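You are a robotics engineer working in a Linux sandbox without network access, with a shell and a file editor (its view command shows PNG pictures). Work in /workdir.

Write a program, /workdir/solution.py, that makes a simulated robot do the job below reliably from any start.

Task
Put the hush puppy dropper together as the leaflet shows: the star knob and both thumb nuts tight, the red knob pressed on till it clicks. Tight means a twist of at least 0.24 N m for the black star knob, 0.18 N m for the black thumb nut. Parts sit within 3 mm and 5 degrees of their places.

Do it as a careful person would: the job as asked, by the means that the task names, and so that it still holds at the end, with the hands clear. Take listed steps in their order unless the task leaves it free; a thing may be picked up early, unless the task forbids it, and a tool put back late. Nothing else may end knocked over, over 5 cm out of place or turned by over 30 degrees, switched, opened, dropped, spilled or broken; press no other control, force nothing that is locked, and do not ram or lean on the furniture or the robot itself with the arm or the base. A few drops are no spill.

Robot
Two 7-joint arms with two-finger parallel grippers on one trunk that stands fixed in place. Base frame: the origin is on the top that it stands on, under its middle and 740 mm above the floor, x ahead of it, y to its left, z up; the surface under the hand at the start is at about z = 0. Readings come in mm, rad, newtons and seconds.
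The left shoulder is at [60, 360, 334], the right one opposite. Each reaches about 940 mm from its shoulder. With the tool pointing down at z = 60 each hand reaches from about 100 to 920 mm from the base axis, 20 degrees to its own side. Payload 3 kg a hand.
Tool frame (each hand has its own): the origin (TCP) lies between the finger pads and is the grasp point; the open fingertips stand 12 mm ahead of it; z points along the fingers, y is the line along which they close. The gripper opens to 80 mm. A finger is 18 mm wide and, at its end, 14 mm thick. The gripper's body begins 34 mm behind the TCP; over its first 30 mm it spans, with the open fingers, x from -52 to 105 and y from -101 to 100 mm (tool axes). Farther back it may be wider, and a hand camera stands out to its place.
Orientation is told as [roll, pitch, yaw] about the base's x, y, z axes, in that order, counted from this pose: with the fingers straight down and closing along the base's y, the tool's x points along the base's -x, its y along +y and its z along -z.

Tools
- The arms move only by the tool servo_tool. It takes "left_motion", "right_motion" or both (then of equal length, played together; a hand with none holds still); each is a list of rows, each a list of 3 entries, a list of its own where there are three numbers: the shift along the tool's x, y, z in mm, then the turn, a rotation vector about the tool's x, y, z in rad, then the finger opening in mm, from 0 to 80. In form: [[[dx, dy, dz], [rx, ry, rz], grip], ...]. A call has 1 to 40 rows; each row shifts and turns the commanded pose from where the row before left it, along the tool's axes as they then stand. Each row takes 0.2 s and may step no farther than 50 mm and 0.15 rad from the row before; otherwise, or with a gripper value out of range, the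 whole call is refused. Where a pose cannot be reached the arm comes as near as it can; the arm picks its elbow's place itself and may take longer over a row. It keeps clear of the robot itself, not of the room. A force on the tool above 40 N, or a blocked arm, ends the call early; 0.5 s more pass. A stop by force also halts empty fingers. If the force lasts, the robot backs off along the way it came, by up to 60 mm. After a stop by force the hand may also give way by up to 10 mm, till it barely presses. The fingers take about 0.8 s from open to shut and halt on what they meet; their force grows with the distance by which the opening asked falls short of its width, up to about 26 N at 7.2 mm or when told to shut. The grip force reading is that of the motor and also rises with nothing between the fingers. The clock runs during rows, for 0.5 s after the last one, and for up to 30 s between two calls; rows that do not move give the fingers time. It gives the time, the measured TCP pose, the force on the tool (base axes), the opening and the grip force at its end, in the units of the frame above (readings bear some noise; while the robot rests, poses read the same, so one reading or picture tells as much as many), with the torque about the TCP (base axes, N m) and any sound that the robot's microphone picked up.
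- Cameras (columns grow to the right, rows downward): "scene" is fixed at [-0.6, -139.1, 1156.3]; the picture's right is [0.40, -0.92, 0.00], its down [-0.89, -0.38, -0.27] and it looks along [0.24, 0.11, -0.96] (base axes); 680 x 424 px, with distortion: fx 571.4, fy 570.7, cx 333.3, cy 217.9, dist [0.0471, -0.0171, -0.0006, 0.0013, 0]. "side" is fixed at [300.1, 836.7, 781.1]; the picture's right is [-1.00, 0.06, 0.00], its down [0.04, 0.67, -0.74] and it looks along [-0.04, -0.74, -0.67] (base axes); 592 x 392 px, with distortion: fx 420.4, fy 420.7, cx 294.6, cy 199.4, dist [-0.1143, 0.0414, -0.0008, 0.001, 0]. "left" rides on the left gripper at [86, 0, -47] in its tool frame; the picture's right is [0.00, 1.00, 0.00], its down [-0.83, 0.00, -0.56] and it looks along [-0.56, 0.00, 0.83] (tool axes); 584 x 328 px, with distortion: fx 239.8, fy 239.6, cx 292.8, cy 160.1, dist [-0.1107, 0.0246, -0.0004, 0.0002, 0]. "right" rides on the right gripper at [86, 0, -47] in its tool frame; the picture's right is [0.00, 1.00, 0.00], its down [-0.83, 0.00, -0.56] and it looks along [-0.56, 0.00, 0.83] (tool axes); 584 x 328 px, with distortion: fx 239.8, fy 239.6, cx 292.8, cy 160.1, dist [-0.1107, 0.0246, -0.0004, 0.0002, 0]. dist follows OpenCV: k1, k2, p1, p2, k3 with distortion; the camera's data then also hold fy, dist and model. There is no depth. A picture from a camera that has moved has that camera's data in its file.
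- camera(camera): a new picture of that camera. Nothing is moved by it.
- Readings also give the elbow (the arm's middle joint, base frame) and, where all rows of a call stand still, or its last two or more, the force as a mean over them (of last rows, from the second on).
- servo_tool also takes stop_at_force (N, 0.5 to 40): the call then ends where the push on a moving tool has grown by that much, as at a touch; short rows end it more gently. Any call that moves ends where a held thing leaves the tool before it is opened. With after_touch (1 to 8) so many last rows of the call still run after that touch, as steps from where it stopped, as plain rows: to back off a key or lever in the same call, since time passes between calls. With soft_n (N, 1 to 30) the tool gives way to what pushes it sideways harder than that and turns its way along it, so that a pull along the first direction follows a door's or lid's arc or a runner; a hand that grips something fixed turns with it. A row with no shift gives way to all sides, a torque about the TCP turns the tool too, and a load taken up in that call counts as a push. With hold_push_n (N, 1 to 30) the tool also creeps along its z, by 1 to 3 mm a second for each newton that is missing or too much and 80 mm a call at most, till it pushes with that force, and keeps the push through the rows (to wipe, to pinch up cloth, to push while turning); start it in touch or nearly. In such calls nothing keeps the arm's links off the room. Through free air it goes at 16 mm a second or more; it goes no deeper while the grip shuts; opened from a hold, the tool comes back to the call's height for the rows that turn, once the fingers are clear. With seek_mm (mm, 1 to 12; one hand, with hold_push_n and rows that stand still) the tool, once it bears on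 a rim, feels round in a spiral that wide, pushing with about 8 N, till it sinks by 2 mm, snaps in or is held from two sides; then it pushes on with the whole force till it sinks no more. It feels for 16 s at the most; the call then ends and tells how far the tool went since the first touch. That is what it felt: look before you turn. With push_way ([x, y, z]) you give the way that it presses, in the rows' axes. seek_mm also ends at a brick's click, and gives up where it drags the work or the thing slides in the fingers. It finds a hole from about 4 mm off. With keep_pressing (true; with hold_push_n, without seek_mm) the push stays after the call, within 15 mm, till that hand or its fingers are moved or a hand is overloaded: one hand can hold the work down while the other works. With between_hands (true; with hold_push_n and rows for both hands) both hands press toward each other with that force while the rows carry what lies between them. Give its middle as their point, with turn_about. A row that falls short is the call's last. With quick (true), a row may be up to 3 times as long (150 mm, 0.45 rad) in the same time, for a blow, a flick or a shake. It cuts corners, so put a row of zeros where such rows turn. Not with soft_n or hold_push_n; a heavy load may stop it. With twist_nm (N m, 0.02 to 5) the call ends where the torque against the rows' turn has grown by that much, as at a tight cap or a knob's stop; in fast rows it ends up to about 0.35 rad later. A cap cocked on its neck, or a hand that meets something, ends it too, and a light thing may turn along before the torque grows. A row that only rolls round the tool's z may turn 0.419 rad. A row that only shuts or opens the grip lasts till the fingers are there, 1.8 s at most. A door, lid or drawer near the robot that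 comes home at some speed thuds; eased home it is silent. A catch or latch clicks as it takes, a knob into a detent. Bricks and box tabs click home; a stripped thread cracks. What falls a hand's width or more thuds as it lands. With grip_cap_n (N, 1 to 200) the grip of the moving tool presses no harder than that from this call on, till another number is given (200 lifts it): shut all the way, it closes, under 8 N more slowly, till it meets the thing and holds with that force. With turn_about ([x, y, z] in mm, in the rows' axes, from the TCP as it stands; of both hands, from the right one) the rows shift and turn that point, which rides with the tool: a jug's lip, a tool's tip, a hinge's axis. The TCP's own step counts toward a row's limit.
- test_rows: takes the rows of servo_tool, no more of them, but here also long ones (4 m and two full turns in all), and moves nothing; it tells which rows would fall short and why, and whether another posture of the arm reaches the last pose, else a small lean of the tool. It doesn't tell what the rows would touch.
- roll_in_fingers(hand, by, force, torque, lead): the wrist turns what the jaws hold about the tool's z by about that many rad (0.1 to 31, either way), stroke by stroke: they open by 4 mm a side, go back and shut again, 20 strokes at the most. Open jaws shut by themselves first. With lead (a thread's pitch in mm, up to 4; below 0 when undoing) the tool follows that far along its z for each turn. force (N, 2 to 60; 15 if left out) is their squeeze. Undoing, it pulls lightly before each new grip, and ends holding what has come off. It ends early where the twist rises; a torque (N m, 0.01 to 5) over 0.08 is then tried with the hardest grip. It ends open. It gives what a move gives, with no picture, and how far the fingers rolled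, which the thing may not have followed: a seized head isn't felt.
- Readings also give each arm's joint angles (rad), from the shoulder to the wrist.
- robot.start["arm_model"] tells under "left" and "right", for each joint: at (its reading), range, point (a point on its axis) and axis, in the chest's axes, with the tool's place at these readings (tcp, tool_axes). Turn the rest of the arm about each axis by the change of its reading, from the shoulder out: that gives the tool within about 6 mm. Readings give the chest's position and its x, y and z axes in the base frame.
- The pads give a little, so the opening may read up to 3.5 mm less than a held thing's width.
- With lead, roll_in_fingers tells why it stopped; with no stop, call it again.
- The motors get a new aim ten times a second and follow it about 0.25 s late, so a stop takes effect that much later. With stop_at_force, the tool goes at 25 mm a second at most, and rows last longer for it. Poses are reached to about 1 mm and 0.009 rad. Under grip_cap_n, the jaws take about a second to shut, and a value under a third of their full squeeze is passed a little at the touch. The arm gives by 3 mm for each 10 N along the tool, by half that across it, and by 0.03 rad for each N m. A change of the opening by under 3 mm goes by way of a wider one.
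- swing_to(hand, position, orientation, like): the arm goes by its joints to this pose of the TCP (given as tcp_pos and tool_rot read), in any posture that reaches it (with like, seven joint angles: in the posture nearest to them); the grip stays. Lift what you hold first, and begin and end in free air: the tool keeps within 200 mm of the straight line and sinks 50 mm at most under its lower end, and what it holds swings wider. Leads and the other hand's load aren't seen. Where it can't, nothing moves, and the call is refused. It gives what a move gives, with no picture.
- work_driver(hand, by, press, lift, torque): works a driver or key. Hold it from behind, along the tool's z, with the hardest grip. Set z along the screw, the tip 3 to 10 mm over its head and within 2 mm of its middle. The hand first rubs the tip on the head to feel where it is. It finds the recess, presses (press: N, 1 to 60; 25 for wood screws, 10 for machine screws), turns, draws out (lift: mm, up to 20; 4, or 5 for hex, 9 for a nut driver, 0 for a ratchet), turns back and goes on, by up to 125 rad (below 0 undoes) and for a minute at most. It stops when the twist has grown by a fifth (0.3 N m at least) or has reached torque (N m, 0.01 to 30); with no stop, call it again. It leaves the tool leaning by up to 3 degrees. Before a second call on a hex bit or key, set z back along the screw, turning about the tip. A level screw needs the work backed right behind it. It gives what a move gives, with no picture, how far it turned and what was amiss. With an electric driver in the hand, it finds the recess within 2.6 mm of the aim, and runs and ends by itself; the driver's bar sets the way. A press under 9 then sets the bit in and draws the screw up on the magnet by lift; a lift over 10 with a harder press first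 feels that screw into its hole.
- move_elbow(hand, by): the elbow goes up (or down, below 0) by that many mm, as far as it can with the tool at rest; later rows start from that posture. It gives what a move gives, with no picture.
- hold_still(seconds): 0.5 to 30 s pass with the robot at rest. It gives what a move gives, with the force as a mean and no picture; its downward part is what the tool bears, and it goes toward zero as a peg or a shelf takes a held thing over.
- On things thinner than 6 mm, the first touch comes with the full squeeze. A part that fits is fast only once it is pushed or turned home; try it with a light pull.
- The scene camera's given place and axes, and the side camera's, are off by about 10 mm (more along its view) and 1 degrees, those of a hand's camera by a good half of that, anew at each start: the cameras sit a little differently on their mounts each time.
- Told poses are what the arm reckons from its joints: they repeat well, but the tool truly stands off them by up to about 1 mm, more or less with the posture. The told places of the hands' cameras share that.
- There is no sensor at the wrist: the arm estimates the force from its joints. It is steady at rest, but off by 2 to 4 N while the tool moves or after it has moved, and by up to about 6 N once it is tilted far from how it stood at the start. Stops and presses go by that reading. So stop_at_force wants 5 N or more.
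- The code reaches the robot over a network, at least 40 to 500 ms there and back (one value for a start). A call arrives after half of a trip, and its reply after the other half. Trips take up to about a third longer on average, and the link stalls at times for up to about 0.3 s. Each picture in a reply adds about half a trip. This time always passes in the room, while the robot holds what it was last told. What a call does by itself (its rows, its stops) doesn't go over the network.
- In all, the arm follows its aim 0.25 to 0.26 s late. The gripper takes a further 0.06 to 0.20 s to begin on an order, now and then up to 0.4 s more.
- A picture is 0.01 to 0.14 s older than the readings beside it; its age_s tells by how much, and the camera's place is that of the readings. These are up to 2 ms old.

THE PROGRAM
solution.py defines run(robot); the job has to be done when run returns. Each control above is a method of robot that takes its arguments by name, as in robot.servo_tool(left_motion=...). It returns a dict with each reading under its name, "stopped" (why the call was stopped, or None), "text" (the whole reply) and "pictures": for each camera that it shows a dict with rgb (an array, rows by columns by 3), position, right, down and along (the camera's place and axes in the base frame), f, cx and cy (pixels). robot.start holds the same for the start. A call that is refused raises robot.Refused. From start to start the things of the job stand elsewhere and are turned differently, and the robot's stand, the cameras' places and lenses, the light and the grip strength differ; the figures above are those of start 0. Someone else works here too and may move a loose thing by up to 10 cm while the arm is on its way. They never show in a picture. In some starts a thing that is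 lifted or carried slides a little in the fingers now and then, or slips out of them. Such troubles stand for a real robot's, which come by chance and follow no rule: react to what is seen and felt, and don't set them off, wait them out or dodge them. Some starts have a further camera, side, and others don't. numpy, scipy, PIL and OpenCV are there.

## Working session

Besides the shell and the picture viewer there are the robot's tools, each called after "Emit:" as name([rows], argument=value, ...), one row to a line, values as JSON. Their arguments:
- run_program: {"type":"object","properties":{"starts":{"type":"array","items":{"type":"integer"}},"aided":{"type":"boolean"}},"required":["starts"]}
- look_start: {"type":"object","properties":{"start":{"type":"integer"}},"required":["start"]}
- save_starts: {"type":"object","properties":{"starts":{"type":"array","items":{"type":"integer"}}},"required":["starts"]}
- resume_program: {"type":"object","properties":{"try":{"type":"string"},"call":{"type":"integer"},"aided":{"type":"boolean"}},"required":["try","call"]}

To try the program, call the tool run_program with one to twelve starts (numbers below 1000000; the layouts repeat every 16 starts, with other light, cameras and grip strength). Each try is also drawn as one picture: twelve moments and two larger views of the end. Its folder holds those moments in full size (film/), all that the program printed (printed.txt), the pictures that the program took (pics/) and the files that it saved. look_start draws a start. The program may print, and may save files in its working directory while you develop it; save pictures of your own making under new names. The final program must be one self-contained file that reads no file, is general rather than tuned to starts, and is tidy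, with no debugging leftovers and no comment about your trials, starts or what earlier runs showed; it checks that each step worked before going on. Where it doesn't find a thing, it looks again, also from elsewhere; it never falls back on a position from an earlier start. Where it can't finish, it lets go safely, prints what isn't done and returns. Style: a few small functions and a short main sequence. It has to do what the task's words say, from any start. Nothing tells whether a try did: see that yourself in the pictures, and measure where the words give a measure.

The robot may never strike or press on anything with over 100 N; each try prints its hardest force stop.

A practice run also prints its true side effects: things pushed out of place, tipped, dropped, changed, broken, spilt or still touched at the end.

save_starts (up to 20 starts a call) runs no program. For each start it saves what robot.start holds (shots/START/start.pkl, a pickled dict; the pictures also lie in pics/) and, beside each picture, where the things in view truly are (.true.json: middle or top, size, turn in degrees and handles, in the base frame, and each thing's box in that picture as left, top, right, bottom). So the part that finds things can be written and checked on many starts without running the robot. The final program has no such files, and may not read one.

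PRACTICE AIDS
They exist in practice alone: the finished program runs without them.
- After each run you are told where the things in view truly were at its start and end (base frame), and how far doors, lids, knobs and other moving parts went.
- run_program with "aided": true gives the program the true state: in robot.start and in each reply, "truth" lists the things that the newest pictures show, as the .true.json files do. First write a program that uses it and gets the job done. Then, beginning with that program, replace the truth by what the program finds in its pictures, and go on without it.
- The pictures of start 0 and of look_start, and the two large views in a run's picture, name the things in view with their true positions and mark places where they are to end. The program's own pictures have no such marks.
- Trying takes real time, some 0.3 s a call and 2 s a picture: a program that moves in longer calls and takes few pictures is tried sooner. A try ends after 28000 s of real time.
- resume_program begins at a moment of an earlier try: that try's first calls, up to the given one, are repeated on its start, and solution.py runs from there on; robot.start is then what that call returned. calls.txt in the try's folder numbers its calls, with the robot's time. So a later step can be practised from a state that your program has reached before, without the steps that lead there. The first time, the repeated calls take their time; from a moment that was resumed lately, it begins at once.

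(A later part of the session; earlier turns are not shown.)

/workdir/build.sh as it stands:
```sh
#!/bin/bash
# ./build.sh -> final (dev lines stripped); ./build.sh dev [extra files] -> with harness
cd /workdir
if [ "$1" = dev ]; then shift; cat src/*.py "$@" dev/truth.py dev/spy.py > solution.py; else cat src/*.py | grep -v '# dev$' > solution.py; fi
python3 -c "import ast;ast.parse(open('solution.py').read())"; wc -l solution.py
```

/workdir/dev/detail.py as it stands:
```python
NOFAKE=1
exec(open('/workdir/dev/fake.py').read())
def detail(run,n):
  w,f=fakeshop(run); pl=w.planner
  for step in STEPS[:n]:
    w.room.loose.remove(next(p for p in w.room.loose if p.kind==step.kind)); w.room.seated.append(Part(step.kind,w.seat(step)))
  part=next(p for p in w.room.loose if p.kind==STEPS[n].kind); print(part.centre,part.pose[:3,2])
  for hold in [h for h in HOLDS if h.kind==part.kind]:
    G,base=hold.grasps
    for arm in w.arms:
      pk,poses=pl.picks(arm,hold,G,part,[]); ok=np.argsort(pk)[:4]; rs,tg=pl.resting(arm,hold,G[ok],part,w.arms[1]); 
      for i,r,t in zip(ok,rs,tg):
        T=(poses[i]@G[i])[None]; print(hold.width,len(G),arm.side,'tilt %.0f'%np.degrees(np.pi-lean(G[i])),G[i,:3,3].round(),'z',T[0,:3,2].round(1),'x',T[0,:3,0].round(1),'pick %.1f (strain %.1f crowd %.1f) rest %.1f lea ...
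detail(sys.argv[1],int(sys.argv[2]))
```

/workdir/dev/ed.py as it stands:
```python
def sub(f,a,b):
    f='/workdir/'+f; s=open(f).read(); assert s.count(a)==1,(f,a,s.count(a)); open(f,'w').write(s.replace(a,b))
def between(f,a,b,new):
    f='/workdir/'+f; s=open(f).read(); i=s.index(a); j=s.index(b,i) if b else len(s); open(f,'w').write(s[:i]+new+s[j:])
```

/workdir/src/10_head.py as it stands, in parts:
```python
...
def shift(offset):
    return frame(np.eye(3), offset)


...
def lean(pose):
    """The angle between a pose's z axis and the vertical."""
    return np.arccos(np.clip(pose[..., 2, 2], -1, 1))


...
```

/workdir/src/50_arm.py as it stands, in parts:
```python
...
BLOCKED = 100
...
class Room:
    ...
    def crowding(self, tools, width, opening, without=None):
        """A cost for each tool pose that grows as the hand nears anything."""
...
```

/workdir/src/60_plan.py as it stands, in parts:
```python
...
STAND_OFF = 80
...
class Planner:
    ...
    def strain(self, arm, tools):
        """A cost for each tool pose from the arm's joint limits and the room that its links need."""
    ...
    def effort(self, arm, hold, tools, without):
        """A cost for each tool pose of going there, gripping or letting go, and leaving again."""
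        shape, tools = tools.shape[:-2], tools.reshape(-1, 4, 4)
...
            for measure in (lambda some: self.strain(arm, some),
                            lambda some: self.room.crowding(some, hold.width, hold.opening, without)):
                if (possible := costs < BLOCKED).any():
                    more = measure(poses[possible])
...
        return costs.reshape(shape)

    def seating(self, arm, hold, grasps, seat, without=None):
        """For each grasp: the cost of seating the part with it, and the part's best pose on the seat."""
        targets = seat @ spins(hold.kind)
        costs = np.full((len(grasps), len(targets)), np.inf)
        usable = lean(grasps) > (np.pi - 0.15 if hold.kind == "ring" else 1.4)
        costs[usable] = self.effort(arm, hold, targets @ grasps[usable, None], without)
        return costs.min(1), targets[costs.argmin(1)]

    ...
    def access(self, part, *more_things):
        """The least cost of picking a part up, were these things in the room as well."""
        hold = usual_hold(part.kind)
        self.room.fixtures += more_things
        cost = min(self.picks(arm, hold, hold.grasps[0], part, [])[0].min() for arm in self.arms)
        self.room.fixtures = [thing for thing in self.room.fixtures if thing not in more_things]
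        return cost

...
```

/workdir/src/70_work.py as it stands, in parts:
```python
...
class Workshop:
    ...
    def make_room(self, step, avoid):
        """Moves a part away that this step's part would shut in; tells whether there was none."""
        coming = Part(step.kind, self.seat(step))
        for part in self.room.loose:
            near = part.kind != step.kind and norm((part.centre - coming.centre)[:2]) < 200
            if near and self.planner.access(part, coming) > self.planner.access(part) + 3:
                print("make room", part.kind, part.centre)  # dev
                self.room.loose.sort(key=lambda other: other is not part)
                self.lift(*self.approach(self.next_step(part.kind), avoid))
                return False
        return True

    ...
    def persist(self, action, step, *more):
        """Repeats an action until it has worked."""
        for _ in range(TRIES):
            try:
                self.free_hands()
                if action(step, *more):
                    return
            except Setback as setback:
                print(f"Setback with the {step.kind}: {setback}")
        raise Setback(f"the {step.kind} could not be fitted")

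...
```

```bash
cd /workdir && cat > /tmp/e.py <<'E'
exec(open('/workdir/dev/ed.py').read())
F,A,P,W='src/40_find.py','src/50_arm.py','src/60_plan.py','src/70_work.py'
between(P,'        shape, tools = tools.shape[:-2], tools.reshape(-1, 4, 4)','    def seating','''        shape, tools = tools.shape[:-2], tools.reshape(-1, 4, 4)
        costs, back = np.where(lean(tools) > 1.4, 0.0, np.inf), tools @ shift(-STAND_OFF * Z)
        for poses, share, penalty in ((tools, 1, np.inf), (back, 0.3, np.inf), (shift(50 * Z) @ tools, 0.3, np.inf),
                                      (shift(50 * Z) @ back, 0.1, 3), (shift(100 * Z) @ back, 0.1, 3)):
            for measure in (lambda some: self.strain(arm, some),
                            lambda some: self.room.crowding(some, hold.width, hold.opening, without)):
                if (possible := costs < BLOCKED).any():
                    more = measure(poses[possible])
                    costs[possible] += np.where(more < BLOCKED, share * more, penalty)
        return costs.reshape(shape)

''')
sub(W,'self.planner.access(part) + 5','self.planner.access(part) + 3')
E
python3 /tmp/e.py; export OMP_NUM_THREADS=1 OPENBLAS_NUM_THREADS=1
python3 dev/fake.py 007_start9 015_start11 > /tmp/o2 2>&1 &  python3 dev/fake.py 015_start14 007_start1; wait; cat /tmp/o2
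```

```text
015_start14
   make room thumb nut [207.96 273.95   8.64]
   sim 564 cpu 110
007_start1
   choose hopper left total 14.8 direct fitter right 0.0 tilt 30 world 40 [-41.  29.  68.]
   sim 568 cpu 89
007_start9
   choose thumb nut right total 8.9 direct fitter right 0.1 tilt 15 world 15 [ 0.  2. 16.]
   sim 603 cpu 94
015_start11
   choose thumb nut left total 14.1 direct fitter right 0.1 tilt 15 world 15 [ 0.  2. 18.]
   sim 525 cpu 79
```

```bash
cd /workdir && cat > dev/x_opt.py <<'E'
import os as _os
_N = int(_os.getcwd().split('start')[-1].split('_')[0]) if 'start' in _os.getcwd() else 0
STAIRS = (0.6, 1.0, 2.0) if _N in (2, 13) else ()
LIMIT = 1900
E
./build.sh dev dev/x_opt.py
```

```text
1687 solution.py
```

Emit:
run_program(starts=[1,2,4,5,8,9,11,13,14,15], aided=true)

```text
start 1: the program ran to its end; ended at 803 s after 592 calls; force stops 0; side effects: none; picture: runs/020_start1/film.png
truly, at the start (base frame, mm): dropper stand middle [380.0, 215.0, 59.0], turned -90.0 degrees; white drip cup middle [435.0, -115.0, 21.0], turned -90.0 degrees; hopper arm middle [254.0, 387.0, 30.0], turned -98.0 degrees; white nozzle middle [247.0, 86.0, 36.0], turned 138.0 degrees; red sealing ring middle [360.0, -30.0, 19.0], turned -90.0 degrees; batter hopper middle [284.0, 622.0, 45.0], turned -5.0 degrees; valve plunger middle [445.0, 50.0, 72.0], turned -90.0 degrees; valve spring middle [414.0, -236.0, 16.0], turned -62.0 degrees; teal bridge middle [310.0, -35.0, 21.0], turned -90.0 degrees; black star knob middle [210.0, 171.0, 14.0], turned 152.0 degrees; black thumb nut middle [226.0, -220.0, 7.0], turned -117.0 degrees; black thumb nut middle [364.0, -167.0, 11.0], turned -16.0 degrees; red lift knob middle [173.0,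 -137.0, 19.0], turned -164.0 degrees; dropper leaflet middle [609.0, -62.0, 133.0], turned -91.0 degrees; yellow parts board middle [357.0, 452.0, 4.0], turned -82.0 degrees; yellow peg board middle [350.0, -35.0, 14.0], turned -90.0 degrees
truly, at the end (base frame, mm): dropper stand middle [386.0, 209.0, 59.0], turned -90.0 degrees; white drip cup middle [351.0, 209.0, 29.0], turned -42.0 degrees; hopper arm middle [400.0, 211.0, 110.0], turned -91.0 degrees; white nozzle middle [247.0, 86.0, 36.0], turned 138.0 degrees; red sealing ring middle [360.0, -30.0, 19.0], turned -90.0 degrees; batter hopper middle [284.0, 622.0, 45.0], turned -5.0 degrees; valve plunger middle [445.0, 50.0, 72.0], turned -90.0 degrees; valve spring middle [414.0, -236.0, 16.0], turned -62.0 degrees; teal bridge middle [310.0, -35.0, 21.0], turned -90.0 degrees; black star knob middle [456.0, 209.0, 118.0], turned 54.0 degrees; black thumb nut middle [226.0, -220.0, 7.0], turned -117.0 degrees; black thumb nut middle [364.0, -167.0, 11.0], turned -16.0 degrees; red lift knob middle [173.0, -137.0, 19.0], turned -164.0 degrees; red napkin middle [296.0, -390.0, 26.0], its own corners [[309.0, -397.0, 14.0], [371.0, -443.0, 14.0], [275.0, -378.0, 43.0], [189.0, -328.0, 1.0]], 30% lying open; yellow t-shirt middle [312.0, 811.0, 41.0], its own corners (two of the hem, then the upper outer ends) [[231.0, 824.0, 6.0], [316.0, 838.0, 5.0], [331.0, 710.0, 5.0], [257.0, 889.0, 6.0]], the middle of its top edge [395.0, 742.0, 6.0], 16% lying open; white linen tray middle [400.0, -412.0, 13.0], turned 0.0 degrees

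start 2: the program ran to its end; ended at 1903 s after 1210 calls; force stops 0; side effects: none; picture: runs/020_start2/film.png
truly, at the start (base frame, mm): dropper stand middle [353.0, 197.0, 59.0], turned -92.0 degrees; white drip cup middle [100.0, 21.0, 13.0], turned -44.0 degrees; hopper arm middle [350.0, 353.0, 30.0], turned 77.0 degrees; white nozzle middle [242.0, -128.0, 36.0], turned 171.0 degrees; red sealing ring middle [360.0, -30.0, 19.0], turned -90.0 degrees; batter hopper middle [380.0, 556.0, 60.0], turned -27.0 degrees; valve plunger middle [445.0, 50.0, 72.0], turned -90.0 degrees; valve spring middle [399.0, -130.0, 24.0], turned -115.0 degrees; teal bridge middle [310.0, -35.0, 21.0], turned -90.0 degrees; black star knob middle [302.0, -224.0, 14.0], turned -174.0 degrees; black thumb nut middle [184.0, 156.0, 7.0], turned 52.0 degrees; black thumb nut middle [234.0, -214.0, 7.0], turned -111.0 degrees; red lift knob middle [462.0, -241.0, 19.0], turned 105.0 degrees; dropper leaflet middle [609.0, -48.0, 133.0], turned -87.0 degrees; blue napkin middle [480.0, -392.0, 25.0], its own corners [[474.0, -430.0, 5.0], [546.0, -447.0, 11.0], [532.0, -431.0, 34.0], [450.0, -332.0, 5.0]], 23% lying open; white linen tray middle [400.0, -412.0, 13.0], turned 0.0 degrees
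truly, at the end (base frame, mm): dropper stand middle [354.0, 197.0, 59.0], turned -92.0 degrees; white drip cup middle [319.0, 199.0, 29.0], turned 87.0 degrees; hopper arm middle [368.0, 197.0, 110.0], turned -92.0 degrees; white nozzle middle [319.0, 199.0, 101.0], turned 116.0 degrees; red sealing ring middle [318.0, 200.0, 118.0], turned -101.0 degrees; batter hopper middle [306.0, 210.0, 173.0], turned -97.0 degrees; valve plunger middle [307.0, 210.0, 171.0], turned 103.0 degrees; valve spring middle [303.0, 212.0, 183.0], turned 3.0 degrees; teal bridge middle [299.0, 217.0, 205.0], turned -97.0 degrees; black star knob middle [424.0, 195.0, 118.0], turned -104.0 degrees; black thumb nut middle [288.0, 151.0, 228.0], turned 174.0 degrees; black thumb nut middle [273.0, 275.0, 13.0], turned -159.0 degrees; red lift knob middle [462.0, -241.0, 19.0], turned 105.0 degrees; red napkin middle [296.0, -389.0, 26.0], its own corners [[309.0, -397.0, 14.0], [371.0, -443.0, 14.0], [275.0, -377.0, 43.0], [189.0, -328.0, 1.0]], 30% lying open; blue napkin middle [480.0, -392.0, 25.0], its own corners [[474.0, -430.0, 5.0], [546.0, -447.0, 11.0], [532.0, -431.0, 34.0], [450.0, -332.0, 5.0]], 23% lying open; white linen tray middle [400.0, -412.0, 13.0], turned 0.0 degrees
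                                  ^^^^^^^^^^^^^^^^^^^^^^^^^^^^^^^^^^^^
RuntimeError: dev time limit

start 4: the program ran to its end; ended at 755 s after 547 calls; force stops 0; side effects: none; picture: runs/020_start4/film.png
truly, at the start (base frame, mm): dropper stand middle [380.0, 200.0, 59.0], turned -90.0 degrees; white drip cup middle [392.0, -104.0, 21.0], turned 13.0 degrees; hopper arm middle [417.0, 371.0, 30.0], turned -114.0 degrees; white nozzle middle [211.0, 165.0, 28.0], turned 144.0 degrees; red sealing ring middle [360.0, -30.0, 19.0], turned -90.0 degrees; batter hopper middle [375.0, 556.0, 60.0], turned 143.0 degrees; valve plunger middle [445.0, 50.0, 72.0], turned -90.0 degrees; valve spring middle [461.0, -188.0, 9.0], turned 3.0 degrees; teal bridge middle [310.0, -35.0, 21.0], turned -90.0 degrees; black star knob middle [329.0, -210.0, 14.0], turned -47.0 degrees; black thumb nut middle [143.0, 232.0, 7.0], turned -73.0 degrees; black thumb nut middle [318.0, 100.0, 10.0], turned -124.0 degrees; red lift knob middle [140.0, 79.0, 19.0], turned -49.0 degrees; dropper leaflet middle [600.0, -65.0, 133.0], turned -90.0 degrees; yellow parts board middle [401.0, 437.0, 4.0], turned -87.0 degrees; yellow peg board middle [350.0, -35.0, 14.0], turned -90.0 degrees
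truly, at the end (base frame, mm): dropper stand middle [381.0, 201.0, 59.0], turned -90.0 degrees; white drip cup middle [346.0, 201.0, 29.0], turned 76.0 degrees; hopper arm middle [395.0, 202.0, 110.0], turned -89.0 degrees; white nozzle middle [211.0, 165.0, 28.0], turned 144.0 degrees; red sealing ring middle [360.0, -30.0, 19.0], turned -90.0 degrees; batter hopper middle [375.0, 556.0, 60.0], turned 143.0 degrees; valve plunger middle [445.0, 50.0, 72.0], turned -90.0 degrees; valve spring middle [461.0, -188.0, 9.0], turned 3.0 degrees; teal bridge middle [310.0, -35.0, 21.0], turned -90.0 degrees; black star knob middle [451.0, 202.0, 118.0], turned 148.0 degrees; black thumb nut middle [143.0, 232.0, 7.0], turned -73.0 degrees; black thumb nut middle [262.0, -17.0, 15.0], turned -68.0 degrees; red lift knob middle [140.0, 79.0, 19.0], turned -49.0 degrees; red napkin middle [296.0, -390.0, 26.0], its own corners [[309.0, -397.0, 14.0], [371.0, -443.0, 14.0], [275.0, -378.0, 43.0], [189.0, -328.0, 1.0]], 30% lying open; yellow t-shirt middle [311.0, 808.0, 41.0], its own corners (two of the hem, then the upper outer ends) [[231.0, 820.0, 6.0], [315.0, 835.0, 5.0], [332.0, 707.0, 5.0], [257.0, 884.0, 6.0]], the middle of its top edge [394.0, 739.0, 6.0], 16% lying open; white linen tray middle [400.0, -412.0, 13.0], turned 0.0 degrees

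start 5: the program ran to its end; ended at 1635 s after 1118 calls; force stops 0; side effects: none; picture: runs/020_start5/film.png
truly, at the start (base frame, mm): dropper stand middle [322.0, 78.0, 59.0], turned 88.0 degrees; white drip cup middle [224.0, -307.0, 13.0], turned -92.0 degrees; hopper arm middle [342.0, 274.0, 30.0], turned -89.0 degrees; white nozzle middle [186.0, -175.0, 28.0], turned 173.0 degrees; red sealing ring middle [360.0, -130.0, 19.0], turned -90.0 degrees; batter hopper middle [319.0, 428.0, 60.0], turned 142.0 degrees; valve plunger middle [445.0, -50.0, 72.0], turned -90.0 degrees; valve spring middle [467.0, 138.0, 16.0], turned -47.0 degrees; teal bridge middle [310.0, -135.0, 21.0], turned -90.0 degrees; black star knob middle [369.0, 185.0, 14.0], turned -108.0 degrees; black thumb nut middle [397.0, -345.0, 7.0], turned -18.0 degrees; black thumb nut middle [181.0, -24.0, 7.0], turned 150.0 degrees; red lift knob middle [178.0, -83.0, 19.0], turned 42.0 degrees; dropper leaflet middle [620.0, -154.0, 133.0], turned -90.0 degrees; blue napkin middle [480.0, -493.0, 25.0], its own corners [[474.0, -531.0, 5.0], [546.0, -548.0, 11.0], [532.0, -532.0, 34.0], [450.0, -432.0, 5.0]], 23% lying open; yellow peg board middle [350.0, -135.0, 14.0], turned -90.0 degrees
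truly, at the end (base frame, mm): dropper stand middle [321.0, 78.0, 59.0], turned 89.0 degrees; white drip cup middle [355.0, 77.0, 29.0], turned 43.0 degrees; hopper arm middle [307.0, 79.0, 110.0], turned 90.0 degrees; white nozzle middle [357.0, 79.0, 101.0], turned -60.0 degrees; red sealing ring middle [359.0, 80.0, 118.0], turned -84.0 degrees; batter hopper middle [372.0, 89.0, 173.0], turned 98.0 degrees; valve plunger middle [371.0, 89.0, 172.0], turned 139.0 degrees; valve spring middle [375.0, 91.0, 184.0], turned -88.0 degrees; teal bridge middle [380.0, 95.0, 204.0], turned -82.0 degrees; black star knob middle [251.0, 79.0, 118.0], turned 158.0 degrees; black thumb nut middle [372.0, 164.0, 207.0], turned -86.0 degrees; black thumb nut middle [391.0, 29.0, 226.0], turned -165.0 degrees; red lift knob middle [178.0, -83.0, 19.0], turned 42.0 degrees; yellow t-shirt middle [311.0, 708.0, 41.0], its own corners (two of the hem, then the upper outer ends) [[231.0, 720.0, 6.0], [315.0, 735.0, 5.0], [332.0, 607.0, 5.0], [257.0, 784.0, 6.0]], the middle of its top edge [394.0, 639.0, 6.0], 16% lying open; red napkin middle [296.0, -490.0, 26.0], its own corners [[309.0, -497.0, 14.0], [371.0, -543.0, 14.0], [275.0, -478.0, 43.0], [189.0, -428.0, 1.0]], 30% lying open; blue laundry basket middle [400.0, 700.0, 35.0], turned -90.0 degrees

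start 8: the program ran to its end; ended at 1458 s after 937 calls; force stops 0; side effects: none; picture: runs/020_start8/film.png
truly, at the start (base frame, mm): dropper stand middle [180.0, 103.0, 59.0], turned 91.0 degrees; white drip cup middle [331.0, -314.0, 13.0], turned 112.0 degrees; hopper arm middle [312.0, 275.0, 30.0], turned 78.0 degrees; white nozzle middle [405.0, 107.0, 28.0], turned -22.0 degrees; red sealing ring middle [360.0, -130.0, 19.0], turned -90.0 degrees; batter hopper middle [371.0, 456.0, 60.0], turned -163.0 degrees; valve plunger middle [445.0, -50.0, 72.0], turned -90.0 degrees; valve spring middle [455.0, 40.0, 16.0], turned 115.0 degrees; teal bridge middle [310.0, -135.0, 21.0], turned -90.0 degrees; black star knob middle [249.0, -92.0, 22.0], turned 20.0 degrees; black thumb nut middle [147.0, -100.0, 7.0], turned 115.0 degrees; black thumb nut middle [189.0, -196.0, 7.0], turned 176.0 degrees; red lift knob middle [122.0, -210.0, 19.0], turned -40.0 degrees; dropper leaflet middle [601.0, -144.0, 133.0], turned -92.0 degrees; yellow peg board middle [350.0, -135.0, 14.0], turned -90.0 degrees; yellow parts board middle [387.0, 355.0, 4.0], turned -92.0 degrees
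truly, at the end (base frame, mm): dropper stand middle [172.0, 101.0, 59.0], turned 92.0 degrees; white drip cup middle [207.0, 102.0, 29.0], turned 56.0 degrees; hopper arm middle [157.0, 100.0, 110.0], turned 92.0 degrees; white nozzle middle [405.0, 107.0, 28.0], turned -22.0 degrees; red sealing ring middle [360.0, -130.0, 19.0], turned -90.0 degrees; batter hopper middle [371.0, 456.0, 60.0], turned -163.0 degrees; valve plunger middle [445.0, -50.0, 72.0], turned -90.0 degrees; valve spring middle [455.0, 40.0, 16.0], turned 115.0 degrees; teal bridge middle [310.0, -135.0, 21.0], turned -90.0 degrees; black star knob middle [102.0, 98.0, 125.0], turned -46.0 degrees; black thumb nut middle [147.0, -100.0, 7.0], turned 115.0 degrees; black thumb nut middle [189.0, -196.0, 7.0], turned 176.0 degrees; red lift knob middle [122.0, -210.0, 19.0], turned -40.0 degrees; yellow t-shirt middle [311.0, 708.0, 41.0], its own corners (two of the hem, then the upper outer ends) [[231.0, 720.0, 6.0], [315.0, 735.0, 5.0], [332.0, 607.0, 5.0], [257.0, 784.0, 6.0]], the middle of its top edge [394.0, 639.0, 6.0], 16% lying open; red napkin middle [296.0, -490.0, 26.0], its own corners [[309.0, -497.0, 14.0], [371.0, -543.0, 14.0], [275.0, -478.0, 43.0], [189.0, -428.0, 1.0]], 30% lying open; blue laundry basket middle [400.0, 700.0, 35.0], turned -90.0 degrees

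start 9: the program ran to its end; ended at 1904 s after 1298 calls; force stops 0; side effects: none; picture: runs/020_start9/film.png
truly, at the start (base frame, mm): dropper stand middle [386.0, 209.0, 59.0], turned -91.0 degrees; white drip cup middle [422.0, -103.0, 21.0], turned -178.0 degrees; hopper arm middle [408.0, 368.0, 30.0], turned 77.0 degrees; white nozzle middle [463.0, -208.0, 28.0], turned 65.0 degrees; red sealing ring middle [360.0, -30.0, 19.0], turned -90.0 degrees; batter hopper middle [283.0, 618.0, 46.0], turned 179.0 degrees; valve plunger middle [445.0, 50.0, 72.0], turned -90.0 degrees; valve spring middle [190.0, -207.0, 16.0], turned 86.0 degrees; teal bridge middle [310.0, -35.0, 21.0], turned -90.0 degrees; black star knob middle [243.0, 245.0, 14.0], turned -128.0 degrees; black thumb nut middle [187.0, 303.0, 7.0], turned -90.0 degrees; black thumb nut middle [200.0, 132.0, 7.0], turned -154.0 degrees; red lift knob middle [248.0, -231.0, 19.0], turned 109.0 degrees; dropper leaflet middle [616.0, -44.0, 133.0], turned -90.0 degrees; yellow peg board middle [350.0, -35.0, 14.0], turned -90.0 degrees; blue napkin middle [480.0, -392.0, 25.0], its own corners [[474.0, -430.0, 5.0], [546.0, -447.0, 11.0], [532.0, -431.0, 34.0], [450.0, -332.0, 5.0]], 23% lying open
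truly, at the end (base frame, mm): dropper stand middle [387.0, 207.0, 59.0], turned -91.0 degrees; white drip cup middle [351.0, 208.0, 29.0], turned -133.0 degrees; hopper arm middle [401.0, 207.0, 110.0], turned -92.0 degrees; white nozzle middle [352.0, 209.0, 98.0], turned -173.0 degrees; red sealing ring middle [353.0, 209.0, 115.0], turned -80.0 degrees; batter hopper middle [352.0, 208.0, 169.0], turned -92.0 degrees; valve plunger middle [353.0, 209.0, 168.0], turned 81.0 degrees; valve spring middle [352.0, 209.0, 180.0], turned 31.0 degrees; teal bridge middle [352.0, 209.0, 202.0], turned -91.0 degrees; black star knob middle [457.0, 205.0, 118.0], turned -92.0 degrees; black thumb nut middle [187.0, 303.0, 7.0], turned -90.0 degrees; black thumb nut middle [350.0, 139.0, 214.0], turned 167.0 degrees; red lift knob middle [248.0, -231.0, 19.0], turned 109.0 degrees; yellow parts board middle [377.0, 437.0, 4.0], turned -87.0 degrees; yellow peg board middle [350.0, -35.0, 14.0], turned -90.0 degrees; yellow t-shirt middle [308.0, 805.0, 36.0], its own corners (two of the hem, then the upper outer ends) [[227.0, 825.0, 6.0], [311.0, 841.0, 6.0], [328.0, 713.0, 5.0], [256.0, 891.0, 5.0]], the middle of its top edge [393.0, 745.0, 6.0], 17% lying open
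                                  ^^^^^^^^^^^^^^^^^^^^^^^^^^^^^^^^^^^^
RuntimeError: dev time limit

start 11: the program ran to its end; ended at 682 s after 467 calls; force stops 0; side effects: none; picture: runs/020_start11/film.png
truly, at the start (base frame, mm): dropper stand middle [374.0, 145.0, 59.0], turned -91.0 degrees; white drip cup middle [226.0, 32.0, 21.0], turned 167.0 degrees; hopper arm middle [259.0, 311.0, 30.0], turned -94.0 degrees; white nozzle middle [128.0, -179.0, 28.0], turned 107.0 degrees; red sealing ring middle [360.0, -80.0, 19.0], turned -90.0 degrees; batter hopper middle [453.0, 319.0, 60.0], turned 87.0 degrees; valve plunger middle [445.0, 0.0, 72.0], turned -90.0 degrees; valve spring middle [95.0, 27.0, 16.0], turned 0.0 degrees; teal bridge middle [310.0, -85.0, 21.0], turned -90.0 degrees; black star knob middle [421.0, -72.0, 22.0], turned 10.0 degrees; black thumb nut middle [346.0, -278.0, 7.0], turned -175.0 degrees; black thumb nut middle [137.0, -261.0, 7.0], turned 137.0 degrees; red lift knob middle [277.0, -205.0, 27.0], turned 96.0 degrees; dropper leaflet middle [608.0, -72.0, 133.0], turned -92.0 degrees; blue napkin middle [480.0, -443.0, 25.0], its own corners [[474.0, -481.0, 5.0], [546.0, -498.0, 11.0], [532.0, -482.0, 34.0], [450.0, -382.0, 5.0]], 23% lying open; yellow peg board middle [350.0, -85.0, 14.0], turned -90.0 degrees
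truly, at the end (base frame, mm): dropper stand middle [376.0, 142.0, 59.0], turned -92.0 degrees; white drip cup middle [342.0, 143.0, 29.0], turned -72.0 degrees; hopper arm middle [390.0, 143.0, 110.0], turned -94.0 degrees; white nozzle middle [128.0, -179.0, 28.0], turned 107.0 degrees; red sealing ring middle [360.0, -80.0, 19.0], turned -90.0 degrees; batter hopper middle [453.0, 319.0, 60.0], turned 87.0 degrees; valve plunger middle [445.0, 0.0, 72.0], turned -90.0 degrees; valve spring middle [95.0, 27.0, 16.0], turned 0.0 degrees; teal bridge middle [310.0, -85.0, 21.0], turned -90.0 degrees; black star knob middle [446.0, 139.0, 118.0], turned -23.0 degrees; black thumb nut middle [346.0, -278.0, 7.0], turned -175.0 degrees; black thumb nut middle [137.0, -261.0, 7.0], turned 137.0 degrees; red lift knob middle [277.0, -205.0, 27.0], turned 96.0 degrees; dropper leaflet middle [608.0, -72.0, 133.0], turned -92.0 degrees; yellow peg board middle [350.0, -85.0, 14.0], turned -90.0 degrees; yellow parts board middle [345.0, 369.0, 4.0], turned -91.0 degrees

start 13: the program ran to its end; ended at 1760 s after 1139 calls; force stops 0; side effects: none; picture: runs/020_start13/film.png
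truly, at the start (base frame, mm): dropper stand middle [368.0, 169.0, 59.0], turned -93.0 degrees; white drip cup middle [330.0, -283.0, 13.0], turned -173.0 degrees; hopper arm middle [362.0, 319.0, 30.0], turned 81.0 degrees; white nozzle middle [184.0, 207.0, 28.0], turned -149.0 degrees; red sealing ring middle [360.0, -80.0, 19.0], turned -90.0 degrees; batter hopper middle [337.0, 503.0, 60.0], turned -82.0 degrees; valve plunger middle [445.0, 0.0, 72.0], turned -90.0 degrees; valve spring middle [231.0, -173.0, 24.0], turned 177.0 degrees; teal bridge middle [310.0, -85.0, 21.0], turned -90.0 degrees; black star knob middle [279.0, 65.0, 16.0], turned -54.0 degrees; black thumb nut middle [333.0, 38.0, 15.0], turned -15.0 degrees; black thumb nut middle [166.0, -120.0, 7.0], turned 109.0 degrees; red lift knob middle [432.0, 61.0, 19.0], turned -62.0 degrees; dropper leaflet middle [614.0, -77.0, 133.0], turned -91.0 degrees; yellow parts board middle [354.0, 393.0, 4.0], turned -95.0 degrees; yellow peg board middle [350.0, -85.0, 14.0], turned -90.0 degrees
truly, at the end (base frame, mm): dropper stand middle [368.0, 169.0, 59.0], turned -93.0 degrees; white drip cup middle [332.0, 170.0, 29.0], turned -53.0 degrees; hopper arm middle [383.0, 167.0, 110.0], turned -93.0 degrees; white nozzle middle [333.0, 169.0, 100.0], turned 134.0 degrees; red sealing ring middle [333.0, 168.0, 116.0], turned 80.0 degrees; batter hopper middle [322.0, 159.0, 173.0], turned -88.0 degrees; valve plunger middle [323.0, 159.0, 172.0], turned 84.0 degrees; valve spring middle [320.0, 158.0, 183.0], turned 94.0 degrees; teal bridge middle [317.0, 153.0, 205.0], turned -88.0 degrees; black star knob middle [438.0, 165.0, 118.0], turned 35.0 degrees; black thumb nut middle [333.0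, 38.0, 15.0], turned -15.0 degrees; black thumb nut middle [316.0, 82.0, 205.0], turned -86.0 degrees; red lift knob middle [415.0, -120.0, 27.0], turned -59.0 degrees; yellow t-shirt middle [311.0, 758.0, 41.0], its own corners (two of the hem, then the upper outer ends) [[231.0, 770.0, 6.0], [315.0, 785.0, 5.0], [332.0, 657.0, 5.0], [257.0, 834.0, 6.0]], the middle of its top edge [394.0, 689.0, 6.0], 16% lying open; red napkin middle [296.0, -440.0, 26.0], its own corners [[309.0, -447.0, 14.0], [371.0, -493.0, 14.0], [275.0, -428.0, 43.0], [189.0, -378.0, 1.0]], 30% lying open; blue napkin middle [480.0, -443.0, 25.0], its own corners [[474.0, -481.0, 5.0], [546.0, -498.0, 11.0], [532.0, -482.0, 34.0], [450.0, -382.0, 5.0]], 23% lying open

start 14: the program ran to its end; ended at 1112 s after 627 calls; force stops 0; side effects: none; picture: runs/020_start14/film.png
truly, at the start (base frame, mm): dropper stand middle [375.0, 204.0, 59.0], turned -101.0 degrees; white drip cup middle [336.0, -185.0, 17.0], turned 73.0 degrees; hopper arm middle [309.0, 375.0, 30.0], turned -90.0 degrees; white nozzle middle [364.0, -107.0, 36.0], turned -178.0 degrees; red sealing ring middle [360.0, -30.0, 19.0], turned -90.0 degrees; batter hopper middle [397.0, 558.0, 60.0], turned 14.0 degrees; valve plunger middle [445.0, 50.0, 72.0], turned -90.0 degrees; valve spring middle [170.0, 82.0, 16.0], turned 98.0 degrees; teal bridge middle [310.0, -35.0, 21.0], turned -90.0 degrees; black star knob middle [228.0, 127.0, 14.0], turned -118.0 degrees; black thumb nut middle [208.0, 274.0, 7.0], turned -146.0 degrees; black thumb nut middle [417.0, -176.0, 7.0], turned 41.0 degrees; red lift knob middle [218.0, -218.0, 19.0], turned 152.0 degrees; dropper leaflet middle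 [611.0, -47.0, 133.0], turned -89.0 degrees; yellow peg board middle [350.0, -35.0, 14.0], turned -90.0 degrees; blue napkin middle [480.0, -392.0, 25.0], its own corners [[474.0, -430.0, 5.0], [546.0, -447.0, 11.0], [532.0, -431.0, 34.0], [450.0, -332.0, 5.0]], 23% lying open
truly, at the end (base frame, mm): dropper stand middle [376.0, 201.0, 59.0], turned -102.0 degrees; white drip cup middle [342.0, 209.0, 29.0], turned -90.0 degrees; hopper arm middle [391.0, 199.0, 110.0], turned -103.0 degrees; white nozzle middle [364.0, -107.0, 36.0], turned -178.0 degrees; red sealing ring middle [360.0, -30.0, 19.0], turned -90.0 degrees; batter hopper middle [397.0, 558.0, 60.0], turned 14.0 degrees; valve plunger middle [445.0, 50.0, 72.0], turned -90.0 degrees; valve spring middle [170.0, 82.0, 16.0], turned 98.0 degrees; teal bridge middle [310.0, -35.0, 21.0], turned -90.0 degrees; black star knob middle [445.0, 186.0, 118.0], turned 42.0 degrees; black thumb nut middle [208.0, 274.0, 7.0], turned -146.0 degrees; black thumb nut middle [417.0, -176.0, 7.0], turned 41.0 degrees; red lift knob middle [218.0, -218.0, 19.0], turned 152.0 degrees; red napkin middle [296.0, -389.0, 26.0], its own corners [[309.0, -397.0, 14.0], [371.0, -443.0, 14.0], [275.0, -377.0, 43.0], [189.0, -328.0, 1.0]], 30% lying open; yellow t-shirt middle [311.0, 808.0, 41.0], its own corners (two of the hem, then the upper outer ends) [[230.0, 820.0, 6.0], [315.0, 835.0, 5.0], [332.0, 708.0, 5.0], [257.0, 884.0, 6.0]], the middle of its top edge [394.0, 740.0, 6.0], 16% lying open; white linen tray middle [400.0, -412.0, 13.0], turned 0.0 degrees

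start 15: the program ran to its end; ended at 1900 s after 1228 calls; force stops 1, the hardest at 40 N; side effects: none; picture: runs/020_start15/film.png
truly, at the start (base frame, mm): dropper stand middle [380.0, -13.0, 59.0], turned -83.0 degrees; white drip cup middle [377.0, -426.0, 13.0], turned -28.0 degrees; hopper arm middle [199.0, 159.0, 30.0], turned 68.0 degrees; white nozzle middle [226.0, -460.0, 27.0], turned 135.0 degrees; red sealing ring middle [360.0, -230.0, 19.0], turned -90.0 degrees; batter hopper middle [315.0, 324.0, 60.0], turned -12.0 degrees; valve plunger middle [445.0, -150.0, 72.0], turned -90.0 degrees; valve spring middle [246.0, -285.0, 24.0], turned 89.0 degrees; teal bridge middle [310.0, -235.0, 21.0], turned -90.0 degrees; black star knob middle [168.0, 37.0, 14.0], turned 153.0 degrees; black thumb nut middle [157.0, -230.0, 7.0], turned 34.0 degrees; black thumb nut middle [373.0, -297.0, 15.0], turned 24.0 degrees; red lift knob middle [153.0, -74.0, 19.0], turned -178.0 degrees; dropper leaflet middle [606.0, -262.0, 133.0], turned -93.0 degrees; blue napkin middle [480.0, -593.0, 24.0], its own corners [[474.0, -631.0, 5.0], [546.0, -648.0, 10.0], [532.0, -632.0, 34.0], [450.0, -532.0, 5.0]], 23% lying open; yellow peg board middle [350.0, -235.0, 14.0], turned -90.0 degrees
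truly, at the end (base frame, mm): dropper stand middle [380.0, -13.0, 59.0], turned -84.0 degrees; white drip cup middle [345.0, -17.0, 29.0], turned 85.0 degrees; hopper arm middle [395.0, -12.0, 110.0], turned -83.0 degrees; white nozzle middle [346.0, -17.0, 98.0], turned 106.0 degrees; red sealing ring middle [346.0, -17.0, 115.0], turned -65.0 degrees; batter hopper middle [346.0, -18.0, 169.0], turned -83.0 degrees; valve plunger middle [346.0, -18.0, 168.0], turned -98.0 degrees; valve spring middle [345.0, -18.0, 180.0], turned 49.0 degrees; teal bridge middle [346.0, -19.0, 202.0], turned -84.0 degrees; black star knob middle [450.0, -6.0, 118.0], turned -91.0 degrees; black thumb nut middle [354.0, -87.0, 214.0], turned -21.0 degrees; black thumb nut middle [337.0, 50.0, 214.0], turned 35.0 degrees; red lift knob middle [153.0, -74.0, 19.0], turned -178.0 degrees; yellow peg board middle [351.0, -235.0, 14.0], turned -90.0 degrees; dropper leaflet middle [606.0, -262.0, 133.0], turned -93.0 degrees; red napkin middle [296.0, -590.0, 25.0], its own corners [[309.0, -597.0, 14.0], [372.0, -643.0, 14.0], [277.0, -578.0, 40.0], [187.0, -529.0, 1.0]], 31% lying open
                                  ^^^^^^^^^^^^^^^^^^^^^^^^^^^^^^^^^^^^
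RuntimeError: dev time limit
```

```bash
cd /workdir && for s in 1 2 4 5 8 9 11 13 14 15; do echo "== $s: $(grep '=====' runs/020_start$s/log.txt | sed 's/\[[0-9]* \([0-9]*\)\] ===== \([0-9]*\).*/\2:\1/' | tr '\n' ' ')"; grep -e Setback -e 'A view' runs/020_start$s/log.txt | sed 's/^\[[0-9 ]*\] //; s/Setback with the //' | cut -c1-130 | uniq -c | head -8; done; dev/L 020_start4 2 3 170 | grep -e '\] P ' -e Setb -e seated -e felt | head -52
```

```text
== 1: 0:158 1:244 2:326 
      1 star knob: the star knob does not get tight
== 2: 0:172 1:301 2:389 3:620 4:694 5:806 6:900 7:993 8:1138 9:1203 10:1528     print('=====', i, step.kind); _f(self, step) 
      1 cup: the right hand was stopped (stopped in row 4 (right hand): the arm was blocked (forearm on something outside); the commanded 
      1 spring: the fingers missed the spring
      1 thumb nut: the thumb nut does not get tight
      1 thumb nut: the right arm finds no way
      1 thumb nut: the right hand was stopped (stopped in row 6 (right hand): the arm was blocked; the commanded pose is now the measured 
      1 thumb nut: the thumb nut does not sit right
      1 thumb nut: the thumb nut is not to be seen
== 4: 0:159 1:239 2:395 
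== 5: 0:161 1:299 2:398 3:699 4:780 5:890 6:982 7:1068 8:1153 9:1220 10:1397 
      1 cup: the cup cannot be seated as it is held
      1 star knob: the star knob does not get tight
      8 thumb nut: the fingers missed the thumb nut
== 8: 0:160 1:238 2:302 
      1 star knob: the star knob does not sit right
      1 star knob: the star knob slipped out of the fingers
      2 star knob: the star knob is not to be seen
      1 A view was left out: the right arm finds no way
      4 star knob: the star knob is not to be seen
== 9: 0:168 1:262 2:358 3:682 4:756 5:1052 6:1280 7:1375 8:1467 9:1549 10:1829     print('=====', i, step.kind); _f(self, step) 
      1 arm: the right hand was stopped (stopped in row 24 (right hand): the arm was blocked (forearm on something outside); the commanded
      1 arm: the right hand was stopped (stopped in row 3 (right hand): the arm was blocked (forearm on something outside); the commanded 
      1 star knob: the star knob does not get tight
      1 ring: the ring slipped out of the fingers
      3 hopper: the fingers met something on their way to the hopper
      1 thumb nut: the thumb nut does not get tight
      1 thumb nut: the thumb nut is out of reach
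== 11: 0:170 1:264 2:336 
      1 star knob: the star knob does not get tight
      5 star knob: the right arm finds no way
== 13: 0:164 1:249 2:660 3:982 4:1062 5:1146 6:1227 7:1319 8:1444 9:1523 
      8 thumb nut: the fingers missed the thumb nut
== 14: 0:201 1:305 2:448 
      1 A view was left out: the right hand was stopped (stopped in row 12 (right hand): the arm was blocked (forearm on something outside
      2 star knob: the star knob does not get tight
== 15: 0:175 1:261 2:342 3:667 4:878 5:1002 6:1084 7:1177 8:1261 9:1335 10:1659 11:1878     print('=====', i, step.kind); _f(self, step) 
      1 star knob: the star knob does not get tight
      1 thumb nut: the thumb nut does not get tight
      2 thumb nut: the fingers missed the thumb nut
[308 452] felt [0.13 0.14 13.86] [-2.7 0.7 3.1]
[309 456] felt [-0.97 0.54 10.06] [-1.4 -0.1 2.9]
[322 466] seated star knob [0.14 0.8 11.04] 0.51 at [449.8 200.9 113.9] lean 0.0 | err [-0.2 0.9 2.9] tilt 0
[330 482] P shut [449.2 199.5 132.3] q7 1.02 yaw 36 w 33.8 [-3. 0.1 2.9] -0.06 | [450.0, 200.0, 125.0] 143.0 0 (143.0, 0)
[331 485] P turn True [450.8 199.9 131.5] q7 -2.62 yaw -174 w 33.8 [-3.6 -0.4 -1.] -0.02 | [450.0, 200.0, 125.0] -66.0 0 (143.0, 0)
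[334 490] P shut [450.6 200.9 131.5] q7 1.02 yaw 36 w 33.8 [-2.3 -2.9 1.4] 0.05 | [450.0, 200.0, 125.0] -67.0 0 (143.0, 0)
[335 495] P turn False [450.7 200.1 131.2] q7 0.03 yaw -21 w 33.8 [-3.2 -6.3 1.6] 0.12 | [450.0, 200.0, 125.0] -124.0 0 (143.0, 0)
[338 499] P shut [451.1 201.2 131.5] q7 1.03 yaw 36 w 34.1 [-2.3 -1.6 3.1] -0.18 | [450.0, 200.0, 125.0] -125.0 0 (143.0, 0)
[339 502] P turn False [449. 200.5 130.5] q7 -2.75 yaw 180 w 34.1 [-9.2 2.3 4.3] 0.07 | [450.0, 200.0, 124.0] 19.0 0 (143.0, 0)
[342 508] P shut [450.5 200.8 130.6] q7 1.04 yaw 36 w 34.1 [-2.3 0.8 0.9] 0.04 | [450.0, 201.0, 124.0] 19.0 0 (143.0, 0)
[343 511] P turn False [449.8 200.8 129.9] q7 -2.75 yaw 180 w 33.8 [-8.2 2. 2.3] -0.18 | [450.0, 201.0, 123.0] 162.0 0 (143.0, 0)
[346 516] P shut [450.9 201.4 129.8] q7 1.04 yaw 37 w 34.3 [-1.7 -3.3 1.3] -0.13 | [450.0, 201.0, 123.0] 162.0 0 (143.0, 0)
[347 520] P turn False [449.1 200.7 128.9] q7 -2.73 yaw -179 w 34.3 [-7.7 -2.3 2.] -0.06 | [450.0, 201.0, 122.0] -54.0 0 (143.0, 0)
[350 525] P shut [450.7 201.1 128.4] q7 1.06 yaw 37 w 34.8 [-2.6 -0.7 0.8] -0.01 | [450.0, 201.0, 122.0] -54.0 0 (143.0, 0)
[351 528] P turn False [449.7 200.5 127.7] q7 -2.72 yaw -179 w 34.8 [-7.4 1. 3.8] -0.04 | [450.0, 201.0, 122.0] 90.0 0 (143.0, 0)
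[354 533] P shut [450.4 201. 127.9] q7 1.05 yaw 37 w 34.3 [-2.2 -1.4 1.9] -0.02 | [450.0, 201.0, 122.0] 90.0 0 (143.0, 0)
[355 536] P turn False [449.9 200.7 127.] q7 -2.72 yaw -179 w 34.3 [-6.7 3.5 5.3] -0.02 | [450.0, 201.0, 121.0] -127.0 0 (143.0, 0)
[358 541] P shut [450.4 201.2 126.5] q7 1.07 yaw 38 w 33.8 [-1.3 -1. -0.3] -0.17 | [450.0, 201.0, 121.0] -127.0 0 (143.0, 0)
[359 544] P turn False [449.7 200.9 125.8] q7 -2.70 yaw -178 w 33.8 [-4.5 2. 2.6] -0.11 | [450.0, 201.0, 120.0] 17.0 0 (143.0, 0)
[362 549] P shut [450.2 201.3 126.] q7 1.08 yaw 38 w 34.3 [-1.4 -0.3 2.3] 0.02 | [450.0, 201.0, 120.0] 17.0 0 (143.0, 0)
[363 552] P turn False [449.8 200.9 125.2] q7 -2.70 yaw -178 w 34.3 [-5.4 0.9 4.7] 0.01 | [450.0, 201.0, 119.0] 161.0 0 (143.0, 0)
[366 558] P shut [450.4 201.2 124.5] q7 1.08 yaw 38 w 35.0 [-2.3 -0.8 0.9] 0.01 | [450.0, 201.0, 119.0] 161.0 0 (143.0, 0)
[367 560] P turn False [450.1 201. 123.9] q7 -2.70 yaw -178 w 34.8 [-6.7 2.9 2.] -0.07 | [450.0, 201.0, 119.0] -55.0 0 (143.0, 0)
[370 566] P shut [450. 201. 123.8] q7 1.09 yaw 39 w 34.8 [-1.3 -2.6 0.5] -0.09 | [450.0, 201.0, 119.0] -56.0 0 (143.0, 0)
[371 568] P turn True [450.3 200.5 122.9] q7 -1.67 yaw -120 w 34.1 [-4.9 -3.1 1.9] 0.06 | [451.0, 201.0, 118.0] 165.0 0 (143.0, 0)
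[374 574] P shut [450.4 201.6 123.1] q7 1.08 yaw 39 w 34.8 [-2.1 -3.6 0.] -0.1 | [451.0, 201.0, 118.0] 165.0 0 (143.0, 0)
[375 576] P tight [450.4 201.5 123.] q7 0.84 yaw 25 w 34.8 [-2.2 -0.8 1.7] -0.09 | [451.0, 201.0, 118.0] 151.0 0 (143.0, 0)
[388 586] seated star knob [-1.15 -1.25 3.63] 0.51 at [449.2 200.4 105.8] lean 0.0 | err [-1.8 -0.6 1.8] tilt 0
[392 592] P shut [450.5 201.7 125.5] q7 1.16 yaw 43 w 34.1 [-0.9 -5.1 2.1] 0.05 | [451.0, 202.0, 118.0] 151.0 0 (143.0, 0)
[393 593] P turn True [450.7 202.1 125.5] q7 1.13 yaw 42 w 34.8 [2.6 1.1 2.8] 0.0 | [451.0, 202.0, 118.0] 159.0 0 (143.0, 0)
[396 596] P shut [450. 201.5 125.6] q7 1.16 yaw 43 w 34.6 [-0.9 0.7 2.4] 0.1 | [451.0, 202.0, 118.0] 159.0 0 (143.0, 0)
[397 599] P tight [450.3 201.8 125.6] q7 0.87 yaw 27 w 34.6 [-1.2 -0.5 0.8] -0.16 | [451.0, 202.0, 118.0] 144.0 0 (143.0, 0)
[410 609] seated star knob [-1.48 -0.39 3.66] 0.52 at [448.9 201.4 106.] lean 0.0 | err [-2.1 -0.6 2.] tilt 0
[414 616] P shut [450.7 201.9 126.1] q7 1.02 yaw 36 w 34.1 [-1.1 -4.8 1.2] -0.07 | [451.0, 202.0, 118.0] 144.0 0 (143.0, 0)
[415 616] P turn True [451.5 202.3 126.] q7 0.97 yaw 33 w 34.8 [2.1 0.6 0.4] -0.24 | [451.0, 202.0, 118.0] 155.0 0 (143.0, 0)
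[418 620] P shut [450.6 202. 125.8] q7 1.02 yaw 36 w 34.8 [-0.9 0.5 0.1] -0.04 | [451.0, 202.0, 118.0] 155.0 0 (143.0, 0)
[419 622] P tight [450.7 202. 125.8] q7 0.83 yaw 25 w 34.8 [-2.2 0. 0.4] -0.03 | [451.0, 202.0, 118.0] 144.0 0 (143.0, 0)
[432 632] seated star knob [-1.19 -0.36 3.24] 0.53 at [449. 201.2 105.5] lean 0.0 | err [-2. -0.8 1.5] tilt 0
[436 639] P shut [450.6 201.7 124.2] q7 1.03 yaw 35 w 34.1 [-3.3 -1.2 1.6] 0.11 | [451.0, 202.0, 118.0] 144.0 0 (143.0, 0)
[437 640] P turn True [450.8 201.7 124.3] q7 1.01 yaw 34 w 34.8 [-3.8 -0.9 2.7] 0.06 | [451.0, 202.0, 118.0] 156.0 0 (143.0, 0)
[440 643] P shut [450.7 201.7 124.2] q7 1.03 yaw 35 w 34.8 [-2.7 -0.3 1.6] 0.03 | [451.0, 202.0, 118.0] 156.0 0 (143.0, 0)
[441 645] P tight [450.8 201.7 124.2] q7 0.89 yaw 27 w 34.8 [-3.7 0.6 2.2] -0.08 | [451.0, 202.0, 118.0] 148.0 0 (143.0, 0)
[454 654] seated star knob [-1.05 -0.77 3.18] 0.52 at [449.3 200.9 105.3] lean 0.0 | err [-1.7 -1.1 1.3] tilt 0
[458 661] P shut [451.3 202.4 125.6] q7 1.11 yaw 40 w 34.1 [-3.4 -2.1 0.7] 0.13 | [451.0, 202.0, 118.0] 148.0 0 (143.0, 0)
[459 662] P turn True [451.2 202.1 125.5] q7 1.10 yaw 39 w 34.8 [-5.1 -0.1 0.3] -0.1 | [451.0, 202.0, 118.0] 160.0 0 (143.0, 0)
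[462 665] P shut [451.2 202.1 125.5] q7 1.11 yaw 40 w 34.8 [-4.3 -0.6 -0.1] -0.13 | [451.0, 202.0, 118.0] 160.0 0 (143.0, 0)
[463 667] P tight [451.2 202. 125.4] q7 0.92 yaw 29 w 34.8 [-2.7 -1. 1.1] -0.12 | [451.0, 202.0, 118.0] 149.0 0 (143.0, 0)
[476 677] seated star knob [-1.17 -0.66 3.23] 0.53 at [449.2 201. 105.9] lean 0.0 | err [-1.8 -1. 1.9] tilt 0
[480 683] P shut [449.9 201.4 126.2] q7 1.10 yaw 40 w 34.1 [0.3 -3.5 1.3] -0.05 | [451.0, 202.0, 118.0] 149.0 0 (143.0, 0)
[481 684] P turn True [450.3 201.7 126.] q7 1.07 yaw 38 w 34.8 [0.9 -1.2 0.6] 0.03 | [451.0, 202.0, 118.0] 157.0 0 (143.0, 0)
[484 687] P shut [449.6 201.2 126.1] q7 1.10 yaw 40 w 34.6 [-2.9 -1.5 0.9] 0.06 | [451.0, 202.0, 118.0] 157.0 0 (143.0, 0)
[485 690] P tight [449.4 201.4 126.1] q7 0.85 yaw 26 w 34.8 [-3.3 -1.7 0.5] -0.47 | [451.0, 202.0, 118.0] 144.0 0 (143.0, 0)
```

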